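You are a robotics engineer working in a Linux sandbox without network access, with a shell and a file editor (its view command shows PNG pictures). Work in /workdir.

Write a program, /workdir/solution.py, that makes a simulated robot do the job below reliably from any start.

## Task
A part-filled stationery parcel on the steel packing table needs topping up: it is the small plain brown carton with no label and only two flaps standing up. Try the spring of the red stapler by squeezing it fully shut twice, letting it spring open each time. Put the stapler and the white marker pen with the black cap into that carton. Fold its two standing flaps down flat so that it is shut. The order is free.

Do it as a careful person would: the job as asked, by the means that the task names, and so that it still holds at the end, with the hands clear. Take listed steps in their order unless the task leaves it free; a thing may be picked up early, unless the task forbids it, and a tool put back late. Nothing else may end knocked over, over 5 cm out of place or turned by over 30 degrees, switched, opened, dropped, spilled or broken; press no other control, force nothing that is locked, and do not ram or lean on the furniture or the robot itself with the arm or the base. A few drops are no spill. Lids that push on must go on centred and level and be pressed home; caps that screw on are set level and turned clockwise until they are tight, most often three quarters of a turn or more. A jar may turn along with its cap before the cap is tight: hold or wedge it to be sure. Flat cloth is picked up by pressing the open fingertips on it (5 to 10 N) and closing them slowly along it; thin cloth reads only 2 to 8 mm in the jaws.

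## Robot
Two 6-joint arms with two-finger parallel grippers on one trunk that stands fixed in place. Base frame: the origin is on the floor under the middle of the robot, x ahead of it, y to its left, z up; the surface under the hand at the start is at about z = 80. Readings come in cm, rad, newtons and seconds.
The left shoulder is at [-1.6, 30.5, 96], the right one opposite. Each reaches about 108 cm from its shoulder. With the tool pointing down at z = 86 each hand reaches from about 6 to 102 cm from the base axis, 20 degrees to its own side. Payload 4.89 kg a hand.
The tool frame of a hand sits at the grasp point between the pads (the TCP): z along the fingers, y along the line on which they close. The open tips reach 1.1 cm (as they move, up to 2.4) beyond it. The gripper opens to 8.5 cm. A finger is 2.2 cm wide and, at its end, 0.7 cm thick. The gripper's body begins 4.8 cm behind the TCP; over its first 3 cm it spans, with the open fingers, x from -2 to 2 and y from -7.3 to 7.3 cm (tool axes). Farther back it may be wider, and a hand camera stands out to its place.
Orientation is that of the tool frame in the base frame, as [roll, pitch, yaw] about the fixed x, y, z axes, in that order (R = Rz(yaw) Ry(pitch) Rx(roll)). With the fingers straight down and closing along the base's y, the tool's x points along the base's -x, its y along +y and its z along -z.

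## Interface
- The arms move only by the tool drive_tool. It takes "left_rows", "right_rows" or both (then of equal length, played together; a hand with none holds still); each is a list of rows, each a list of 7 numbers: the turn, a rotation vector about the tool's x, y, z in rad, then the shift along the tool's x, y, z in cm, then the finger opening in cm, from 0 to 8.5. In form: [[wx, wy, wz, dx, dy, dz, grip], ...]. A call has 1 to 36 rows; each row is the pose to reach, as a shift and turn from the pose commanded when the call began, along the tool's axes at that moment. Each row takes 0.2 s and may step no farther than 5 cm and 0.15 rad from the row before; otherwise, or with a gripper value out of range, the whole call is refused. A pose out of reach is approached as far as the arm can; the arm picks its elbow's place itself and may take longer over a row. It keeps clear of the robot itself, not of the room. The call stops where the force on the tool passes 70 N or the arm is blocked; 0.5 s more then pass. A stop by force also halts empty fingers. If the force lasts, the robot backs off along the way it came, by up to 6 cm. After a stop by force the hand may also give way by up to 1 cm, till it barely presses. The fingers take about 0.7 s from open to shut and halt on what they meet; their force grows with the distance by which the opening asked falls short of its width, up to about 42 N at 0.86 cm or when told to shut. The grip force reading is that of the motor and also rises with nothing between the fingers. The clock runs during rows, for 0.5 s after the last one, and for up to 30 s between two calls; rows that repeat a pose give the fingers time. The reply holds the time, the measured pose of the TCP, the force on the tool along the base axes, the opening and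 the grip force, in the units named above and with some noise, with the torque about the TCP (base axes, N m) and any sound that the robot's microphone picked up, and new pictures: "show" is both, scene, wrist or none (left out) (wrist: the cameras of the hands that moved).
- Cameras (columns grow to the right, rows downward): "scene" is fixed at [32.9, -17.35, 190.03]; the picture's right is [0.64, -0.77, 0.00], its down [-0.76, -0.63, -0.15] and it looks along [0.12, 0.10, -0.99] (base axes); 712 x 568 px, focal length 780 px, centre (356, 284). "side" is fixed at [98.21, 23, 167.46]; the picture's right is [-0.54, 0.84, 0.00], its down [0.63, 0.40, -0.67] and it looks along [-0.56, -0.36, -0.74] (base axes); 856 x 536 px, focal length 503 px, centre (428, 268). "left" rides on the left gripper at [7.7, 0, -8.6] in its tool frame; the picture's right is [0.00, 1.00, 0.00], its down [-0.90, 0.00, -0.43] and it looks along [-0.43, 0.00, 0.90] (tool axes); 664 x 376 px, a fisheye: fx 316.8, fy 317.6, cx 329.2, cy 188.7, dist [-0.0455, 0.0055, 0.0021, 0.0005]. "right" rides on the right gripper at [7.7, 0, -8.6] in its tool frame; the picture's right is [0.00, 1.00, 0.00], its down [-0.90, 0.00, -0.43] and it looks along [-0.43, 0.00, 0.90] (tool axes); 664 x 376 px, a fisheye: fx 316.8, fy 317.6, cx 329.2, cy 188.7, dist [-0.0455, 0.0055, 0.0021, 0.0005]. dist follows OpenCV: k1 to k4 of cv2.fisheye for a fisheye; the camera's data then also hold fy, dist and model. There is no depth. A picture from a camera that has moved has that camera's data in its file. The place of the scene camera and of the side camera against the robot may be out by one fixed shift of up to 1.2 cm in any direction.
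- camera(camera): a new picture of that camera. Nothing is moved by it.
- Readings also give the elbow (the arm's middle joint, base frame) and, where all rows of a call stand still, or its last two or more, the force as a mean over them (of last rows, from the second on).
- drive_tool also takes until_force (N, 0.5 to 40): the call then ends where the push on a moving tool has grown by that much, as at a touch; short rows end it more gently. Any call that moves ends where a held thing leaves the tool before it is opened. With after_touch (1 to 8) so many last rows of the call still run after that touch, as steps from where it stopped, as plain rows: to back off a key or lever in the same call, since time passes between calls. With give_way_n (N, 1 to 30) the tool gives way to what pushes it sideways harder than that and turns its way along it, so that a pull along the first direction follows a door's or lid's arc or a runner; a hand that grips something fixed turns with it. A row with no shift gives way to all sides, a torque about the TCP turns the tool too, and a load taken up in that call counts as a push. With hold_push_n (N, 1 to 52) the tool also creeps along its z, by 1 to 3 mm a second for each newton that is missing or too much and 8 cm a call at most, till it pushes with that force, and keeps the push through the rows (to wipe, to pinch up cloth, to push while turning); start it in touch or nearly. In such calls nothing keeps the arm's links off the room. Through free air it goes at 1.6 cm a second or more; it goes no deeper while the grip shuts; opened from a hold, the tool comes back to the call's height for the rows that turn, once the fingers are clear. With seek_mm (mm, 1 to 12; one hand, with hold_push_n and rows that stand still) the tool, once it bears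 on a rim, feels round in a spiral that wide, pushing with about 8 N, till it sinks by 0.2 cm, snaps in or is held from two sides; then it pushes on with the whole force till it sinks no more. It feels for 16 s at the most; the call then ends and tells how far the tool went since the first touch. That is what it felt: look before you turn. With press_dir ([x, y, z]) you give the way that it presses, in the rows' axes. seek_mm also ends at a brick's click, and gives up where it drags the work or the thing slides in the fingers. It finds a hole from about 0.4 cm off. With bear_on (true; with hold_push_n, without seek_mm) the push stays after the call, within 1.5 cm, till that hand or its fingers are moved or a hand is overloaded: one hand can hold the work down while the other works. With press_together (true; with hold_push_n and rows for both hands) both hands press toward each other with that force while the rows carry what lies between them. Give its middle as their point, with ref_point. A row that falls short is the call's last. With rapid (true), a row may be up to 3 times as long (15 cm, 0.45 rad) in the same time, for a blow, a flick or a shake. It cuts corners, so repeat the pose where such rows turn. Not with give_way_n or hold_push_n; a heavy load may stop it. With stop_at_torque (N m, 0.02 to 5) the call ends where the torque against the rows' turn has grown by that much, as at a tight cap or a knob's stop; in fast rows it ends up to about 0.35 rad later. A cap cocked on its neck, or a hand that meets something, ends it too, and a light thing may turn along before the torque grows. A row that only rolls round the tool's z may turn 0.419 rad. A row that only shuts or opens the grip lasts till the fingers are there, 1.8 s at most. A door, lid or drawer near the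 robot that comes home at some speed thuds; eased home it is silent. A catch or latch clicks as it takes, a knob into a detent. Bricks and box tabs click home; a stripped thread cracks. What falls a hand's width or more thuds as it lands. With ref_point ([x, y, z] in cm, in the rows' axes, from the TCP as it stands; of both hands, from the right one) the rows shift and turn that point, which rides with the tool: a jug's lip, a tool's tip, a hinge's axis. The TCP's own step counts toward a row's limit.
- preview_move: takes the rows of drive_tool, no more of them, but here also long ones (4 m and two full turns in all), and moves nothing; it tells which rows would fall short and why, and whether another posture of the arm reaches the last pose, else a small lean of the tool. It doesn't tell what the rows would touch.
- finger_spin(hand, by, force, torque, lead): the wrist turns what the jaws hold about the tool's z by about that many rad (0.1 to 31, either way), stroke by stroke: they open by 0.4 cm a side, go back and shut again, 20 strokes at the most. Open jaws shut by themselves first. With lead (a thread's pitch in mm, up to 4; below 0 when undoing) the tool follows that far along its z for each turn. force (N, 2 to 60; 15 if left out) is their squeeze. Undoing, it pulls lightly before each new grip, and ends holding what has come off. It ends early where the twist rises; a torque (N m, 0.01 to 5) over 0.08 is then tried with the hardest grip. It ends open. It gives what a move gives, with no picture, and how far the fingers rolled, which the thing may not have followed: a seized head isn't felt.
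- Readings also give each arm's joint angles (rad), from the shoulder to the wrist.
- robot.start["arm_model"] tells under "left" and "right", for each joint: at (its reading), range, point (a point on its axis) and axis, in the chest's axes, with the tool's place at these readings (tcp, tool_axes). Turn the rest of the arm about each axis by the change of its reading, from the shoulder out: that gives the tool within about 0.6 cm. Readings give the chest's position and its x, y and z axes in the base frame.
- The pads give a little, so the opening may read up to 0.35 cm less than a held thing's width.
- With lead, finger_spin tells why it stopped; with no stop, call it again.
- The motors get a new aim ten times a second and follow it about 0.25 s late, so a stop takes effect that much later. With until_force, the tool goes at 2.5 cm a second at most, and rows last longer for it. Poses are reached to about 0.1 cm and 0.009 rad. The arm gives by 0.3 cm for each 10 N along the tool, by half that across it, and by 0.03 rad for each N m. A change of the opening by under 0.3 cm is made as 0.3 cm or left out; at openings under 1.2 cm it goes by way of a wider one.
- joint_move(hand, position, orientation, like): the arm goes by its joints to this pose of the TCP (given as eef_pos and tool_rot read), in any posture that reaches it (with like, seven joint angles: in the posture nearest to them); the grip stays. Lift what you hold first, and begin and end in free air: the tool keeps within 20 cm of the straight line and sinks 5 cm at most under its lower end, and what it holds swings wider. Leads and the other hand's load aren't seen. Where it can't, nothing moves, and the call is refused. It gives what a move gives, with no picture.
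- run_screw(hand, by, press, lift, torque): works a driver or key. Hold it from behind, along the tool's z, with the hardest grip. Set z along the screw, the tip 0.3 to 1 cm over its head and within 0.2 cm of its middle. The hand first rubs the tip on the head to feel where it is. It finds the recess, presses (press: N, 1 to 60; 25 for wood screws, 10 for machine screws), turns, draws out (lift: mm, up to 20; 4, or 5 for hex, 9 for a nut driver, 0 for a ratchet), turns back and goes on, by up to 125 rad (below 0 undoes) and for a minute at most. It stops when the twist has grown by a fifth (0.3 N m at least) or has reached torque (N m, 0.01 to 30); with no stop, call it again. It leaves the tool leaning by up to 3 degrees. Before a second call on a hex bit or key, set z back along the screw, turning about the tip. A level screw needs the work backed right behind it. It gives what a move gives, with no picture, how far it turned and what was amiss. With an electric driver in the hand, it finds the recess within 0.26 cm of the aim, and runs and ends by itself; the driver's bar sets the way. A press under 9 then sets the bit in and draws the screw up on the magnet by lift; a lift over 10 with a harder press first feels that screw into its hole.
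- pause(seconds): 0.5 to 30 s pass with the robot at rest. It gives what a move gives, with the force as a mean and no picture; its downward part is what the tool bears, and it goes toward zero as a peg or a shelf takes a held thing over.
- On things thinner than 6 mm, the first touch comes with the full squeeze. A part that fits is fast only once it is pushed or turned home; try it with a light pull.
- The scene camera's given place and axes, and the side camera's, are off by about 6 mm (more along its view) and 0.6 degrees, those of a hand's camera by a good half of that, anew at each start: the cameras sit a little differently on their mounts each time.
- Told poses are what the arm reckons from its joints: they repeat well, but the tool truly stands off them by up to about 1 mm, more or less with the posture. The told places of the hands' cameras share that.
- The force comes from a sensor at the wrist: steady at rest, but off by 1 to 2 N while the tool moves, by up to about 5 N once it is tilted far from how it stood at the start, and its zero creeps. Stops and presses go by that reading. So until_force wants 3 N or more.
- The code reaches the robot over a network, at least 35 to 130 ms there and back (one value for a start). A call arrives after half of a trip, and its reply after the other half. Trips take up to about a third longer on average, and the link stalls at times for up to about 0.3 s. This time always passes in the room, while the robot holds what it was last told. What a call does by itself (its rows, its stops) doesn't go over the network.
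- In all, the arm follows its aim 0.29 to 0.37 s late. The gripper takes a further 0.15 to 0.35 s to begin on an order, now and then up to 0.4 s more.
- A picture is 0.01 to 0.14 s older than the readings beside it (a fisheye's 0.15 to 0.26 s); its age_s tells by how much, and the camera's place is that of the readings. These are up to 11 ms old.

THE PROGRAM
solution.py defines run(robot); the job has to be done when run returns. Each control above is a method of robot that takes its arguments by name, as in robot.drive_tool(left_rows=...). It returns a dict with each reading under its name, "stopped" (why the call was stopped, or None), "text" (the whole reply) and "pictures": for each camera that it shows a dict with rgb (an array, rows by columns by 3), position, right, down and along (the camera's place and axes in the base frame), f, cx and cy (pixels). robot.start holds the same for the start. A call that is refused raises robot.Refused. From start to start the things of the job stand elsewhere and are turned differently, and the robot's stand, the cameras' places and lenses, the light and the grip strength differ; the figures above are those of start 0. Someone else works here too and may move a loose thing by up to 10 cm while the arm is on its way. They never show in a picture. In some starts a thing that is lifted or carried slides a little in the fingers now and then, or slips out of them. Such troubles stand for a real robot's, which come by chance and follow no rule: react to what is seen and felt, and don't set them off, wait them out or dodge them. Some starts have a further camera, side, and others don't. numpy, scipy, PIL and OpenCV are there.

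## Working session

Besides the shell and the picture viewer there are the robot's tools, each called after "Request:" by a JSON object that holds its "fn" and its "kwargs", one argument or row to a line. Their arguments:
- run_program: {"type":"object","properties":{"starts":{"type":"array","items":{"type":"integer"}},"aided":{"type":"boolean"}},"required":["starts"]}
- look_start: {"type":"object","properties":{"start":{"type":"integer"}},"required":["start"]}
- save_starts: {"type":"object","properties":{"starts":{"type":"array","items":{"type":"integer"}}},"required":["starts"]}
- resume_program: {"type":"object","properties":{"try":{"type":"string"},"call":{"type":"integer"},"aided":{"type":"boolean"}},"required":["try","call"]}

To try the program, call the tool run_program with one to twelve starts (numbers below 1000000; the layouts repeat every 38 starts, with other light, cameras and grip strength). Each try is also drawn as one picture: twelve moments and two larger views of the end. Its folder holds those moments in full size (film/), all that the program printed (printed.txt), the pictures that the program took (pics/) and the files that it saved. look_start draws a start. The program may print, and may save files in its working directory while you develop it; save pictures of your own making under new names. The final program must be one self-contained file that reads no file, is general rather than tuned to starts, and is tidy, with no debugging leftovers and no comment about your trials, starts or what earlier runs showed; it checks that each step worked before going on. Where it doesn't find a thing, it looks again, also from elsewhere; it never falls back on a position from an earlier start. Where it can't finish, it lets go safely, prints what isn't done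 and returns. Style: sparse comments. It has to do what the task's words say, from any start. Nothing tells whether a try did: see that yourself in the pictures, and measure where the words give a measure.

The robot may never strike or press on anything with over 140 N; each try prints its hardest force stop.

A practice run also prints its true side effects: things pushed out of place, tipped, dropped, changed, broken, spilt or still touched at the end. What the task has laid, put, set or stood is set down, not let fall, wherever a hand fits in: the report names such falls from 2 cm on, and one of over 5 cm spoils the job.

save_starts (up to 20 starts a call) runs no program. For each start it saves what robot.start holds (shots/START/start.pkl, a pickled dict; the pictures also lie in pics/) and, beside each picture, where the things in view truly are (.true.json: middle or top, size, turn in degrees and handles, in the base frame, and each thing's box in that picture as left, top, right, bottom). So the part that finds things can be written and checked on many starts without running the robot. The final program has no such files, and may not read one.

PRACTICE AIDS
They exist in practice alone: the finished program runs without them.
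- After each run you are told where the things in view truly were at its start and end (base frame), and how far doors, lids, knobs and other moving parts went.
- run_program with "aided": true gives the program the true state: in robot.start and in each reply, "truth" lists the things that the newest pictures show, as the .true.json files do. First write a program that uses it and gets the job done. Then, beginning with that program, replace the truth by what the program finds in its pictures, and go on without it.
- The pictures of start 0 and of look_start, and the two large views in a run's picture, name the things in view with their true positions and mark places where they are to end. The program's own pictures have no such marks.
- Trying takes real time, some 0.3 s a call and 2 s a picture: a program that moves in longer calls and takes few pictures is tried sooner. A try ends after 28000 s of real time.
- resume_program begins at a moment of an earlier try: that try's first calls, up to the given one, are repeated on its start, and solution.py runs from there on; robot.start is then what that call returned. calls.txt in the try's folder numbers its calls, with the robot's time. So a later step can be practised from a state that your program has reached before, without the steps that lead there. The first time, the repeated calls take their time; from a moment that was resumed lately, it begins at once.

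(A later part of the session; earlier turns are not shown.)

```bash
cd /workdir; ls; ls dev dev_bak2; cat dev/mk.sh; wc -l dev/p*.py; cat dev/ed.py ed.py 2>/dev/null
```

```text
dev
dev_bak1
dev_bak2
mont.py
pics
runs
shots
solution.py
start0
tab.py
v
dev:
a1.py
all.pkl
all.sh
b1.py
b2.py
base.py
boxes.pkl
boxes.py
bright.py
cam.py
d1.py
d2.py
d3.py
d4.py
d5.py
draw.py
drop.py
e1.py
e2.py
e3.py
ed.py
geo.py
late.py
lib.py
logs.py
m1.py
marg.py
mk.sh
mock.py
opt1.py
p1_geom.py
p2_things.py
p3_vision.py
p4_robot.py
p5_job.py
room.py
scen.sh
sq.py
trace.py
v1.py
v10.py
v11.py
v12.py
v13.py
v14.py
v15.py
v16.py
v17.py
v18.py
v19.py
v2.py
v20.py
v21.py
v22.py
v23.py
v24.py
v3.py
v4.py
v5.py
v6.py
v7.py
v8.py
v9.py
wall.py
x1.py

dev_bak2:
p1_geom.py
p2_things.py
p3_vision.py
p4_robot.py
p5_job.py
solution_final_press.py
cd /workdir/dev; cat p1_geom.py p2_things.py p3_vision.py p4_robot.py p5_job.py $1 > ../solution.py; python3 -c "import ast;ast.parse(open('/workdir/solution.py').read())"; wc -l ../solution.py
  162 dev/p1_geom.py
  102 dev/p2_things.py
  389 dev/p3_vision.py
  323 dev/p4_robot.py
  404 dev/p5_job.py
 1380 total
def sub(f,*pairs):
    p='/workdir/dev/'+f; s=open(p).read()
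    for a,b in zip(pairs[::2],pairs[1::2]):
        assert s.count(a)==1,(s.count(a),a)
        s=s.replace(a,b)
    open(p,'w').write(s)
def between(f,a,b,new):
    p='/workdir/dev/'+f; s=open(p).read(); i=s.index(a); j=s.index(b,i) if b else len(s)
    open(p,'w').write(s[:i]+new+s[j:])
```

```bash
cd /workdir; cat dev/p5_job.py
```

```text
# ---------------------------------------------------------------- the job

class Job(Finder):
    HOVER = 17.0
    BERTHS = (-np.pi, -1.5, -1, -1), (np.pi, 1.5, 1, 1)

    def __init__(self, robot):
        super().__init__(robot)
        self.todo = ["pack the marker", "pack the stapler", "fold the flaps shut"]
        self.mishaps = dict.fromkeys(HANDS, 0)
        self.squeezes, self.homes = 0, {}

    def work(self):
        self.locate(Carton)
        for thing in (Pen, Stapler):
            self.homes[thing.name] = row_of(self.places[self.locate(thing)])
        self.pack(Pen)
        self.todo.remove("pack the marker")
        self.kinds[Stapler.name] += FALLEN
        self.pack(Stapler)
        self.todo.remove("pack the stapler")
        self.shut_carton()
        self.todo.remove("fold the flaps shut")

    def withdraw(self):
        for hand in HANDS:
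            if self.held[hand]:
                self.put_back(hand)
            self.rise(hand, 26)
        for hand in HANDS:
            self.park(hand)

    # -- choosing a hand and a grasp

    def room_outside(self, hand, thing, grasp, gap):
        """Room round the hand as it comes down on the thing, and a score for it."""
        pose = compose(self.places[thing], grasp)
        low = self.clearance(hand, raised(pose, (0, 5)), hand_spheres(gap), thing)
        high = self.clearance(hand, raised(pose, (11,)), hand_spheres(OPEN), thing)
        known, clutter = np.concatenate([low, high], -1).min(-1)
        reach = norm(self.places[thing][0] - self.arms[hand].base)
        value = 0.1 * np.minimum(known, 3) + 0.2 * (np.minimum(clutter, 3) + np.clip(clutter, -4, 0))
        return known, value - 0.003 * reach - 0.25 * self.mishaps[hand]

    def berth(self, thing, x):
        """A thing's place on top of the tape roll, from rows of (yaw, along, across, lean)."""
        yaw, along, across, lean = x.T
        rotation = turn("z", yaw)
        aside = np.sign(across) * np.interp(np.abs(across), (0, 1), thing.lane)
        position = compose((vec(*self.carton.roll, Carton.ROLL_TOP), rotation), (vec(along, aside, thing.rest), rotation))[0]
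        return compose(self.carton.pose, (position, rotation @ turn("x", lean * thing.lean)))

    def room_inside(self, hand, thing, grasp, x):
        """Room round the hand and the thing on their way into the carton, and a score for the berth."""
        place, heights = self.berth(thing, x), (0, 3, 6, 10, self.HOVER)
        tool = hand_spheres(np.mean(thing.widths) + thing.release)
        known = self.clearance(hand, raised(compose(place, grasp), heights), tool, thing)[0]
        points, radii = carry(raised(place, heights), thing.spheres[:, :3]), thing.spheres[:, 3]
        # Where no lane is free, the thing may rest on the one packed before it.
        beside = self.distance(points, thing) - radii
        own = np.minimum(self.carton.distance(points) - radii, np.maximum(beside, 0.05 * beside))
        # A marker on the slant beside the middle leaves the stapler its lane.
        askew = np.maximum(np.abs(np.arcsin(np.abs(np.sin(x[:, 0]))) - 0.62) - 0.1, 0) if thing is Pen else 0
        return np.minimum(known.min(-1), own.min((1, 2))), -8 * askew - 0.6 * thing.lean * np.abs(x[:, 3])

    @staticmethod
    def worth(room):
        return np.minimum(room, 1.2) + 0.3 * np.minimum(room, 2.5)

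    def plan_grasp(self, thing, by_end=False):
        """The hand, its pose on the thing as it lies and as it is carried, and a berth; by_end needs no berth to suit."""
        def grasps(x):
            tilt = x[..., 2] * thing.tilt
            grasp = thing.grasp(x[..., 0] * thing.grips, x[..., 1], tilt, flip)
            return compose((np.zeros(3), turn("x", tilt)), grasp), grasp

        def score(x):
            approach, grasp = grasps(x)
            outside, outside_score = self.room_outside(hand, thing, approach, thing.opening)
            inside, inside_score = (9, 0) if by_end else self.room_inside(hand, thing, grasp, x[:, 3:])
            strain = np.abs(x[:, :3]) @ (0.08, 0.5, 1.5 * thing.tilt)
            if thing is not Pen and self.squeezes < 2 and not thing.on_side:
                # The nose is to stay free for the other hand.
                strain += 0.12 * np.maximum(grasp[0][:, 0] - 10 * np.minimum(grasp[1][:, 0, 2], 0) - 1, 0)
            return self.worth(np.minimum(inside, 0.8 * outside)) + outside_score + inside_score - strain

        options, span = [], np.array([5 / thing.grips, 0.6, 1] if by_end else [1, 0.4, 1])
        for hand, flip in product(HANDS, (0, 1)):
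            x, value = search(score, (*-span, *self.BERTHS[0]), (*span, *self.BERTHS[1]), 3000, 16)
            options.append(((hand, *grasps(x), x[3:]), value))
        return max(options, key=second)[0]

    def plan_berth(self, hand, hint):
        thing, grasp = self.held[hand]

        def score(x):
            room, value = self.room_inside(hand, thing, grasp, x)
            return self.worth(room) + value

        span = np.array([0.3, 0.6, 0.4, 0.4])
        close = np.clip([hint - span, hint + span], (-9, *self.BERTHS[0][1:]), (9, *self.BERTHS[1][1:]))
        x = max((search(score, *box) for box in (close, self.BERTHS)), key=second)[0]
        return self.berth(thing, x), self.room_inside(hand, thing, grasp, x[None])[0][0]

    def close_in(self, hand, thing, grasp, gap):
        """Hover just over the grasp, looking twice on the way; False if that failed or the thing has moved."""
        self.engage(hand)
        position, rotation = compose(self.places[thing], grasp)
        if not self.travel(hand, (position + 11 * UP, rotation)):
            self.mishaps[hand] += 1
            return False
        if not self.still_there(hand, thing):
            return False
        position, rotation = compose(self.places[thing], grasp)
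        self.grip[hand] = gap
        if not self.straight(hand, position + 4.5 * UP, rotation, step=0.5, hold=2, until_force=7):
            self.mishaps[hand] += 1
        elif self.still_there(hand, thing):
            return True
        self.rise(hand, 16)
        return False

    # -- squeezing

    def try_spring(self, hand):
        """See to the squeezes that the held stapler still needs; False if it is on the table again instead."""
        thing, _ = self.held[hand]
        if self.squeezes < 2 and not thing.on_side:
            self.meet(hand)
        if not self.holding(hand):
            self.lost(hand)
        elif self.squeezes < 2:
            self.mishaps[hand] += 1
            self.trace(thing, self.put_back(hand))
        return self.held[hand] is not None

    def meet(self, hand):
        """Hold the stapler out by its sides while the other hand squeezes its nose."""
        thing, grasp = self.held[hand]
        helper = other_hand(hand)
        (place, ready, bite), room = self.plan_meeting(hand)
        if room < 0.7 or not self.travel(hand, compose(place, grasp)) or not self.holding(hand):
            return
        self.places[thing] = place
        if self.travel(helper, ready) and self.holding(hand):
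            # The held half stays where it is, so the jaws shut on a middle nearer to it.
            if self.straight(helper, *bite, step=0.5, until_force=5) and self.holding(hand):
                self.straight(helper, bite[0] + 0.7 * place[1][:, 2], bite[1], step=0.3)
                while self.squeezes < 2 and self.holding(hand) and self.squeeze(helper, thing):
                    pass
                self.straight(helper, *bite, step=0.3)
            self.straight(helper, *ready, step=1.0)
        self.park(helper)
        del self.places[thing]

    def plan_meeting(self, hand):
        """A place for the stapler low over the free table, the other hand's poses before and at it, and their room."""
        thing, grasp = self.held[hand]
        helper, jaws = other_hand(hand), hand_spheres(OPEN)
        corners = np.array([self.homes[Stapler.name][:2], self.homes[Pen.name][:2], self.carton.pose[0][:2]])

        def poses(x):
            along, inward, height, yaw, pitch, roll, swing = x.T
            rotation = turn("z", yaw) @ turn("y", pitch) @ turn("x", roll)
            lowest = (rotation[..., 2, :] @ thing.spheres[:, :3].T - thing.spheres[:, 3]).min(-1)
            spot = vec((1 - along) * (1 - inward), along * (1 - inward), inward) @ corners
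            place = vec(*spot.T, TABLE + height - lowest), rotation
            position, rotation = compose(place, thing.bite(swing, flip))
            return place, (position - 11 * rotation[..., 2], rotation), (position, rotation)

        def rooms(x):
            place, ready, bite = poses(x)
            stances = (hand, compose(place, grasp), hand_spheres(self.gap(hand))), (helper, bite, jaws), (helper, ready, jaws)
            known, clutter = np.min([self.clearance(*stance) for stance in stances], 0)
            bodies = [self.arms[side].spheres(pose, tool)[:2] for side, pose, tool in stances]
            floor = np.min([low_room(*body, place[0]) for body in bodies], 0)
            return known, floor, room_between(*bodies[0], *bodies[1]), clutter

        def score(x):
            shortfall = np.maximum(np.array([4, 3.5, 2.5, 4])[:, None] - rooms(x), 0)
            # Should it slip, it is to fall a short way, and far from the table's edge and from the carton.
            middle = carry(poses(x)[0], vec(0, 0, 2.5)[None])[:, 0]
            exposed = np.maximum(corners[2, 0] - middle[:, 0], 0) + np.maximum(13 - self.carton.distance(middle), 0)
            return -np.array([0.5, 1, 2, 0.2]) @ shortfall ** 2 - 0.15 * middle[:, 2] - 0.1 * exposed

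        options = []
        for flip in (0, 1, 0, 1):
            x, value = search(score, (0, 0, 2, -np.pi, -1, -1.1, -1.6), (1, 0.4, 14, np.pi, 0.2, 1.1, 1.6), 1500, 14)
            options.append(((poses(x), np.min(rooms(x[None])[:3])), value))
        return max(options, key=second)[0]

    def clamps_shut(self, hand):
        """Whether the jaws bear hard on something as thick as the shut stapler."""
        return self.grip_force(hand) > 15 and Stapler.shut[0] < self.gap(hand) < Stapler.shut[1]

    def squeeze(self, hand, thing):
        """One squeeze. It counts if the stapler shut fully and its spring then followed the opening jaws."""
        self.fingers(hand, 0)
        worked = self.clamps_shut(hand)
        self.fingers(hand, self.gap(hand) + thing.ease)
        worked = worked and self.grip_force(hand) > 0.5
        self.fingers(hand, OPEN)
        self.squeezes += worked
        return worked

    def take_hold(self, hand, thing):
        """Shut the jaws. A stapler on its side is squeezed by this very grip, so that is left for the last squeeze."""
        if thing.on_side and self.squeezes == 0:
            self.squeeze(hand, thing)
        self.fingers(hand, 0)
        self.squeezes += thing.on_side and self.clamps_shut(hand)

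    # -- packing

    def pack(self, thing):
        self.mishaps = dict.fromkeys(HANDS, 0)
        for _ in range(14):
            thing = self.locate(thing)
            if self.carton.holds(self.places[thing][0]):
                return
            hand, approach, grasp, hint = self.plan_grasp(thing)
            if self.cramped(hand, thing, approach):
                self.fetch_out(thing)
            elif self.pick_up(hand, thing, approach, grasp) and (thing is Pen or self.try_spring(hand)):
                self.stow(hand, hint)
        raise Stuck(f"the {thing.name} could not be put in")

    def cramped(self, hand, thing, approach):
        return self.room_outside(hand, thing, approach, thing.opening)[0] < 0.1 and self.carton.distance(self.places[thing][0]) < 9

    def fetch_out(self, thing):
        """Bring a thing that lies too close beside the carton back into the open."""
        hand, approach, grasp, _ = self.plan_grasp(thing, by_end=True)
        if self.cramped(hand, thing, approach):
            self.shove(thing)
        elif self.pick_up(hand, thing, approach, grasp):
            self.put_back(hand)
        self.places.pop(thing, None)
        self.overview = []

    def shove(self, thing):
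        """Push a thing along the carton's wall until one end stands out past the nearer corner."""
        place = self.places[thing]
        middle = self.carton.local(place[0])[:2]
        ahead, away = (self.carton.pose[1][:, i] * np.sign(middle[i]) for i in np.argsort(np.abs(middle)))
        rear = place[0] - 7.5 * place[1][:, 0] * np.sign(place[1][:, 0] @ ahead)
        start = vec(*rear[:2], TABLE + 1.1) - 3 * ahead + max(Carton.HALF + 1.7 - (rear - self.carton.pose[0]) @ away, 0) * away
        tips = start + np.array([11 * UP, 0 * UP, max(Carton.HALF + 4 - np.abs(middle).min(), 6) * ahead])
        options = []
        for hand, lean, side in product(HANDS, (0.5, 0.7), (-1, 1)):
            along = -np.cos(lean) * UP - np.sin(lean) * away
            poses = tips - tip_reach(0) * along, np.tile(np.column_stack([np.cross(side * ahead, along), side * ahead, along]), (3, 1, 1))
            known, clutter = self.clearance(hand, poses, hand_spheres(0), thing)
            options.append(((hand, *poses), min(known.min(), 0.5) + 0.1 * min(clutter.min(), 3) - 0.1 * lean))
        hand, positions, rotations = max(options, key=second)[0]
        self.engage(hand)
        self.grip[hand] = 0
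        if self.travel(hand, (positions[0], rotations[0])):
            self.follow(hand, positions[1:], rotations[1:], step=0.5, until_force=6)
            self.rise(hand, 16)

    def holding(self, hand):
        low, high = self.held[hand][0].widths
        return low < self.gap(hand) < high

    def pick_up(self, hand, thing, approach, grasp):
        if not self.close_in(hand, thing, approach, thing.opening):
            return False
        position, rotation = compose(self.places[thing], approach)
        self.straight(hand, position + 0.1 * UP, rotation, step=0.4, until_force=6)
        if self.pose(hand)[0][2] < position[2] + 0.5:
            self.take_hold(hand, thing)
            self.held[hand] = thing, grasp
            if self.holding(hand) and self.straight(hand, position + 11 * UP, step=1.5, hold=1) and self.holding(hand):
                del self.places[thing]
                return True
            if self.gap(hand) > thing.widths[0]:
                self.straight(hand, position + 0.1 * UP, step=0.4, until_force=6)
            self.held[hand] = None
            self.fingers(hand, thing.opening)
        self.rise(hand, 16)
        return False

    def stow(self, hand, hint):
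        """Set the held thing down in the carton, or else back on the table."""
        thing, grasp = self.held[hand]
        for _ in range(4):
            place, room = self.plan_berth(hand, hint)
            position, rotation = compose(place, grasp)
            arrived = room > -0.2 and self.travel(hand, (position + self.HOVER * UP, rotation))
            if arrived and self.holding(hand) and self.carton_still_there(self.view(hand)):
                if self.straight(hand, position + 2.5 * UP, rotation, step=1.0, until_force=6):
                    self.straight(hand, position + 0.05 * UP, rotation, step=0.2, until_force=6)
                if self.holding(hand) and self.pose(hand)[0][2] < position[2] + 2.2:
                    return self.let_go_inside(hand, place)
                if self.holding(hand):
                    self.rise(hand, position[2] + self.HOVER - TABLE)
                    hint = RNG.uniform(*self.BERTHS)
            if not self.holding(hand):
                return self.lost(hand)
        self.mishaps[hand] += 2
        place = self.put_back(hand)
        self.confirm_carton(row_of(self.carton.pose))
        self.trace(thing, place)

    def let_go_inside(self, hand, place):
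        thing, _ = self.held[hand]
        self.held[hand] = None
        self.fingers(hand, self.gap(hand) + thing.release)
        position, rotation = self.pose(hand)
        # Leaning fingers first slide up in their own plane, so as not to brush the thing.
        way = np.array([1.2 * (UP - rotation[2, 1] * rotation[:, 1]), 2.5 * UP, self.HOVER * UP])
        self.follow(hand, position + way, np.tile(rotation, (3, 1, 1)), step=0.9)
        self.fingers(hand, OPEN)
        seen, value = packed(self.view(hand), thing, self.carton)
        if value < thing.packed:
            self.trace(thing, place)
        else:
            self.places[thing] = place if norm(compose(invert(place), seen)[0][1:2]) < 1 else seen

    def lost(self, hand):
        thing, grasp = self.held[hand]
        place = compose(self.pose(hand), invert(grasp))
        self.held[hand] = None
        self.rise(hand, 24)
        self.trace(thing, place)

    def trace(self, thing, place):
        """Find out where a thing went that has left the hand at this place."""
        self.overview = []
        aside = np.abs(self.carton.local(place[0])[:2]).max()
        if aside < 20 and self.find_inside(thing) or self.find(thing) or self.find_inside(thing):
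            return
        if not (self.carton.holds(place[0]) or thing is Pen and aside < Carton.HALF + 2):
            raise Stuck(f"the {thing.name} fell and was not found again")
        print(f"The {thing.name} left the hand at the carton and is nowhere on the table; it is taken to lie hidden inside.")
        self.places[thing] = self.carton.pose

    def put_back(self, hand):
        """Set the held thing down where it first lay, or failing that right below; returns its place."""
        def pose(x):
            return compose(lying(x, TABLE + thing.rest), grasp)

        def score(x):
            return np.minimum(*self.clearance(hand, raised(pose(x), (0, 11)), self.tool(hand))).min(-1)

        thing, grasp = self.held[hand]
        home, span = self.homes[thing.name], np.array([1, 1, np.pi])
        position, rotation = pose(search(score, home - span, home + span, 200, 2)[0])
        self.travel(hand, (position + 11 * UP, rotation))
        self.straight(hand, vec(*self.pose(hand)[0][:2], position[2] + 0.1), step=0.5, until_force=6)
        place = compose(self.pose(hand), invert(grasp))
        self.held[hand] = None
        self.fingers(hand, max(self.gap(hand), thing.widths[0]) + thing.release)
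        self.rise(hand, 24)
        return place

    # -- folding

    def shut_carton(self):
        for splay in (0.35, 0.7, 1.0):
            for side in (1, -1):
                self.fold(side, splay)
            views = self.look_twice(self.carton.pose[0])[1]
            if views and min(lid_opening(view, self.carton) for view in views) < 1.6:
                return
            for view in views[:1]:
                self.carton_still_there(view)
        raise Stuck("the flaps do not lie flat")

    def fold(self, side, splay):
        """Sweep the shut fingertips round the hinge from that angle outside, and ease the flap down to its stop."""
        angles = np.linspace(-splay, 1.4, 12)
        outward, upward = 10.7 - 7 * np.sin(angles) + 0.2 * np.cos(angles), 2.4 + 7 * np.cos(angles) + 0.2 * np.sin(angles)
        arc = carry(self.carton.pose, vec(side * outward, 0, Carton.HINGE + upward))
        options = []
        for hand, yaw in product(HANDS, (0, np.pi)):
            arm, rotations = self.arms[hand], np.tile(self.carton.pose[1] @ turn("z", yaw) @ FLIP, (len(arc), 1, 1))
            effort = 0.02 * norm(arc[0] - arm.base) + 0.1 * abs(arm.roll((arc[0], rotations[0])))
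            options.append(((hand, rotations), min(arm.links((arc, rotations))[1].min(), 2) - effort))
        hand, rotations = max(options, key=second)[0]
        self.engage(hand)
        self.grip[hand] = 0
        if not self.travel(hand, (arc[0] + 7 * UP, rotations[0])):
            return
        if self.follow(hand, arc, rotations, step=1.0, until_force=8):
            flat = TABLE + Carton.HINGE + 2.5
            for _ in range(3):
                if self.pose(hand)[0][2] > flat + 0.15:
                    self.straight(hand, vec(*arc[-1, :2], flat - 0.5), step=0.15, until_force=3)
            self.carton.flaps[(side + 1) // 2] = np.pi / 2
        self.rise(hand, 37)


def run(robot):
    job = Job(robot)
    for step in (job.work, job.withdraw):
        try:
            step()
        except (Stuck, robot.Refused) as trouble:
            print("Trouble:", trouble)
    undone = ["squeeze the stapler twice"] * (job.squeezes < 2) + job.todo
    print("Not done: " + ", ".join(undone) if undone else "Done.")
```

```bash
cd /workdir; cat dev/p1_geom.py dev/p2_things.py
```

```text
"""Try the stapler's spring, pack the stapler and the marker into the small carton, fold it shut.

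Lengths are in cm and angles in rad, in the robot's base frame. A pose is a pair (position, rotation matrix).
"""
from itertools import product

import cv2
import numpy as np
from scipy import ndimage
from scipy.spatial.transform import Rotation, Slerp

HANDS = ("left", "right")
TABLE, TRUNK = 80.0, 10.0
NEAREST, FARTHEST = (18, -75), (95, 80)
UP = np.array([0.0, 0.0, 1.0])
FLIP = np.diag([1.0, -1.0, -1.0])
OPEN = 8.5
HAND_CAMERA = np.array([7.7, 0.0, -8.6])
RNG = np.random.default_rng(0)


class Stuck(Exception):
    """The job cannot go on."""


# ---------------------------------------------------------------- geometry

def second(pair):
    return pair[1]


def norm(v):
    return np.sqrt(dot(v, v))


def dot(a, b):
    return np.einsum("...i,...i->...", a, b)


def unit(v):
    v = np.asarray(v, float)
    return v / (norm(v)[..., None] + 1e-9)


def vec(x, y, z):
    return np.stack(np.broadcast_arrays(x, y, z), -1).astype(float)


def turn(axis, angle):
    angle = np.asarray(angle, float)
    return Rotation.from_euler(axis, angle.reshape(-1, 1)).as_matrix().reshape(angle.shape + (3, 3))


def compose(a, b):
    return a[0] + np.einsum("...ij,...j->...i", a[1], b[0]), a[1] @ b[1]


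def invert(a):
    back = np.swapaxes(a[1], -1, -2)
    return -np.einsum("...ij,...j->...i", back, a[0]), back


def carry(pose, points):
    return pose[0][..., None, :] + points @ np.swapaxes(pose[1], -1, -2)


def angle_between(a, b):
    return float(Rotation.from_matrix(a.T @ b).magnitude())


def chain(a, b, count, radius):
    """Spheres (x, y, z, radius) in a row from a to b."""
    return np.column_stack([np.linspace(a, b, count), np.full(count, radius)])


def segment_distance(points, a, b):
    t = np.clip((points - a) @ (b - a) / ((b - a) @ (b - a)), 0, 1)
    return norm(points - a - t[..., None] * (b - a))


def search(score, low, high, first=600, rounds=8):
    """Maximise a vectorised score over a box by sampling ever closer to the best points."""
    low, high = np.array(low, float), np.array(high, float)
    tried = RNG.uniform(low, high, (first, len(low)))
    value = score(tried)
    for spread in np.geomspace(0.1, 0.004, rounds):
        best = np.argsort(-value)[:16]
        a, b, c = tried[best][RNG.integers(len(best), size=(3, 160))]
        new = a + RNG.uniform(0, 0.8, (160, 1)) ** 2 * (b - c) + RNG.normal(size=a.shape) * spread * (high - low)
        new = np.clip(new, low, high)
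        tried, value = np.vstack([tried[best], new]), np.r_[value[best], score(new)]
    return tried[value.argmax()], float(value.max())


# ---------------------------------------------------------------- the robot's shape

def tip_reach(gap):
    return 2.4 - 1.3 * (gap / OPEN) ** 2.5


def hand_spheres(gap):
    tip, parts = tip_reach(gap), [chain((0, 0, -12.5), (0, 0, -27.5), 7, 4.0)]
    for y in (-1, 1):
        for x in (-1, 1):
            parts.append(chain((.5 * x, y * (gap / 2 + .55), tip - .6), (.5 * x, y * (gap / 2 + .8), tip - 3.6), 3, .65))
            parts.append(chain((x, y * (gap / 2 + 2.3), tip - 5), (1.1 * x, y * (5.5 + .14 * gap), 2 * tip - 11), 4, .95))
        parts.append([[0, 2.2 * y, -7, 2.2]])
        parts.append([[x, .7 * y, z, .85] for x, z in ((9.4, -10.1), (8.8, -8.8), (7.8, -10.7), (-4.9, -8.8), (-4.9, -11.1))])
    return np.vstack(parts)


class Arm:
    """Closed-form posture of one arm, elbow up, for any number of tool poses."""
    UPPER, FORE, OFFSET, WRIST_1, WRIST_2, TOOL = 42.5, 39.2, 13.4, 12.7, 10.0, 24.2
    ROLL_LIMIT, LONG_LINKS = 2.95, 16

    def __init__(self, start, hand):
        self.base = np.array(start["arm_model"][hand]["point"][0]) + start["chest position"]
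        self.side = 1 if hand == "left" else -1

    def wrist(self, position, along):
        centre = position - self.TOOL * along
        x, y = centre[..., 0] - self.base[0], centre[..., 1] - self.base[1]
        bearing = np.arctan2(y, x) + self.side * np.arcsin(np.clip(self.OFFSET / np.hypot(x, y), 0, 1))
        out = vec(np.cos(bearing), np.sin(bearing), 0)
        across = np.cross(UP, out)
        return centre, out, across, unit(np.cross(along, across))

    def roll(self, pose):
        along, x = pose[1][..., 2], pose[1][..., 0]
        link = self.wrist(pose[0], along)[3]
        return np.arctan2(dot(np.cross(x, link), along), -dot(link, x))

    def rotation(self, position, along, roll):
        link = self.wrist(position, along)[3]
        x = -link * np.cos(roll)[..., None] - np.cross(along, link) * np.sin(roll)[..., None]
        return np.stack(np.broadcast_arrays(x, np.cross(along, x), along), -1)

    def links(self, pose):
        """The links as (from, to, radius), and how much reach and joint range is to spare."""
        along = pose[1][..., 2]
        centre, out, across, link = self.wrist(pose[0], along)
        middle = centre - self.WRIST_2 * link
        first = middle + self.WRIST_1 * self.side * across
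        x, y = dot(first - self.base, out), first[..., 2] - self.base[2]
        span = np.hypot(x, y)
        lift = np.arctan2(y, x) + np.arccos(np.clip((self.UPPER ** 2 + span ** 2 - self.FORE ** 2) / (2 * self.UPPER * span), -1, 1))
        upper = self.UPPER * (np.cos(lift)[..., None] * out + np.sin(lift)[..., None] * UP)
        elbow, shoulder = self.base + upper, self.base - self.OFFSET * self.side * across
        spare = np.min([self.UPPER + self.FORE - 0.8 - span, span - 16, x - 6, 20 * (0.9 - np.abs(dot(along, across))),
                        20 * (self.ROLL_LIMIT - np.abs(self.roll(pose)))], 0)
        return [(centre, middle - 3 * link, 4.4), (middle, first + 3 * self.side * across, 4.4),
                (first, elbow, 6.0), (shoulder + upper, shoulder, 6.0)], spare

    def spheres(self, pose, tool):
        links, spare = self.links(pose)
        points, radii = [carry(pose, tool[:, :3])], [tool[:, 3]]
        for (a, b, radius), count in zip(links, (5, 6, 10, 6)):
            points.append(np.linspace(a, b, count, axis=-2))
            radii.append(np.full(count, radius))
        return np.concatenate(points, -2), np.concatenate(radii), spare


# ---------------------------------------------------------------- the things

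class Carton:
    """Its x runs from one standing flap to the other; the two side flaps hang inside."""
    HALF, RIM, HINGE, FLAP, HANG = 9.75, 20.15, 19.9, 9.7, np.radians(168)
    ROLL_OUTER, ROLL_INNER, ROLL_TOP = 5.35, 3.8, 5.6
    name, faint = "carton", 0.6

    def __init__(self, x, y, yaw, flaps=(0.0, 0.0), roll=(0.0, 0.0)):
        self.yaw, self.flaps, self.roll = yaw, np.array(flaps, float), np.array(roll, float)
        self.pose = (vec(x, y, TABLE), turn("z", yaw))

    def local(self, points):
        return (points - self.pose[0]) @ self.pose[1]

    def holds(self, point):
        x, y, z = self.local(point)
        return max(abs(x), abs(y)) < self.HALF and z < self.RIM

    def distance(self, points):
        x, y, z = np.moveaxis(self.local(points).astype(np.float32), -1, 0)

        def panel(inward, sideways, rise, angle):
            c, s = np.cos(angle), np.sin(angle)
            along, off = inward * s + rise * c, inward * c - rise * s
            beyond = np.maximum(np.abs(along - self.FLAP / 2) - self.FLAP / 2, 0)
            return np.sqrt(off ** 2 + beyond ** 2 + np.maximum(sideways - self.HALF, 0) ** 2) - 0.22

        ax, ay = np.abs(x), np.abs(y)
        walls = np.hypot(np.maximum(ax, ay) - self.HALF + 0.3, np.maximum(z - self.RIM + 0.3, 0)) - 0.3
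        standing = panel(self.HALF - 0.15 - ax, ay, z - self.HINGE, np.where(x < 0, *self.flaps.astype(np.float32)))
        return np.minimum(np.minimum(walls, standing), panel(self.HALF - 0.25 - ay, ax, z - self.RIM, float(self.HANG)))


class Pen:
    """Its x runs along the axis toward the cap, from the middle."""
    name, on_side = "marker", False
    spheres = chain((-5.9, 0, 0), (5.9, 0, 0), 6, 0.9)
    capsule = (vec(-5.9, 0, 0), vec(5.9, 0, 0), 0.9)
    rest, widths, opening, release = 0.9, (1.1, 2.3), 4.4, 1.1
    grips, tilt, lane, lean = 3.0, 0.22, (2.5, 3.1), 0.4
    dark_spot, faint, clear, packed = (4.2, 0.9, 2.0), 0.42, 0.54, 0.33

    @staticmethod
    def grasp(at, pitch, tilt, flip):
        rotation = turn("y", pitch) @ turn("z", np.pi * flip) @ FLIP
        depth = (0.7 - 1.1 * np.abs(np.sin(pitch)) - 1.7 * np.abs(tilt)) / np.cos(pitch)
        return vec(at, 0, 0) + rotation[..., 2] * (depth - 2.4)[..., None], rotation


class Stapler:
    """Its x runs toward the nose, from the middle of the base's underside."""
    name, on_side = "stapler", False
    spheres = np.vstack([chain((-5.7, 0, 1.8), (5.7, 0, 1.8), 6, 1.9), chain((-5.5, 0, 2.8), (5.2, 0, 4.1), 3, 1.7)])
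    capsule = (vec(-5.5, 0, 2.2), vec(5.2, 0, 3.0), 2.7)
    cover = np.array([(x, side * y, z) for side in (-1, 1) for x, y, z in (
        (-7.2, .85, 3.1), (-6.95, 1.3, 3.8), (-6.65, 1.65, 3.0), (-5.85, 1.7, 4.0), (-2, 1.1, 4.95), (0, 1.5, 2.9),
        (.15, 1.8, 5.1), (2.5, 1.0, 5.65), (5, 1.2, 3.7), (6.1, 1.55, 5.3), (5.85, .9, 5.9), (6.5, 1.2, 4.35), (6.85, .75, 5.35))])
    base = dark_spot = None
    rest, widths, opening, release = 0.0, (2.7, 4.2), 6.2, 1.1
    grips, tilt, lane, lean = 2.0, 0.0, (0.0, 2.2), 0.0
    faint, clear, packed = 0.45, 0.62, 0.25
    shut, ease = (4.0, 4.85), 0.9

    @staticmethod
    def grasp(at, pitch, tilt, flip):
        rotation = turn("y", pitch) @ turn("z", np.pi * flip) @ FLIP
        return vec(at, 0, 4.3 + 0.12 * at) - 0.5 * rotation[..., 2], rotation

    @staticmethod
    def bite(swing, flip):
        """Jaws over and under the nose, coming from so far round from straight ahead."""
        return vec(4.8, 0, 2.9), turn("z", swing - np.pi / 2) @ turn("x", np.pi / 2) @ turn("z", np.pi * flip)


class Upturned(Stapler):
    """The stapler on its cover, its grey sole rising toward the nose."""
    spheres = np.vstack([chain((-5.6, 0, 2.8), (5.6, 0, 4.9), 6, 2.0), chain((-5, 0, 1.7), (5.5, 0, 1.7), 3, 1.7)])
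    dark_spot, faint, clear = (0.0, 5.6, 3.5), 0.5, 0.7


def fallen_stapler(side):
    def laid(points):
        return points[..., [0, 2, 1]] * [1, side, 1] + [0, -2.55 * side, 1.9]

    class Fallen(Stapler):
        """The stapler on its side, its cover toward one end of y. Base holds lines on and just beyond its dark base."""
        cover, base = laid(Stapler.cover), laid(vec(np.linspace(-6, 6.5, 8), [[1.7], [0]], [[0.4], [-1.3]]))
        spheres = np.column_stack([laid(Stapler.spheres[:, :3]), Stapler.spheres[:, 3]])
        widths, opening, release, clear = (2.7, 5.6), OPEN, 2.0, 0.52
        on_side, ease = True, 0.4

        @staticmethod
        def grasp(at, pitch, tilt, flip):
            rotation = turn("y", pitch) @ turn("z", np.pi * flip) @ FLIP
            return vec(at + 1, 0, 1.1) - 2.1 * rotation[..., 2], rotation

    return Fallen


FALLEN = [Upturned, fallen_stapler(1), fallen_stapler(-1)]
```

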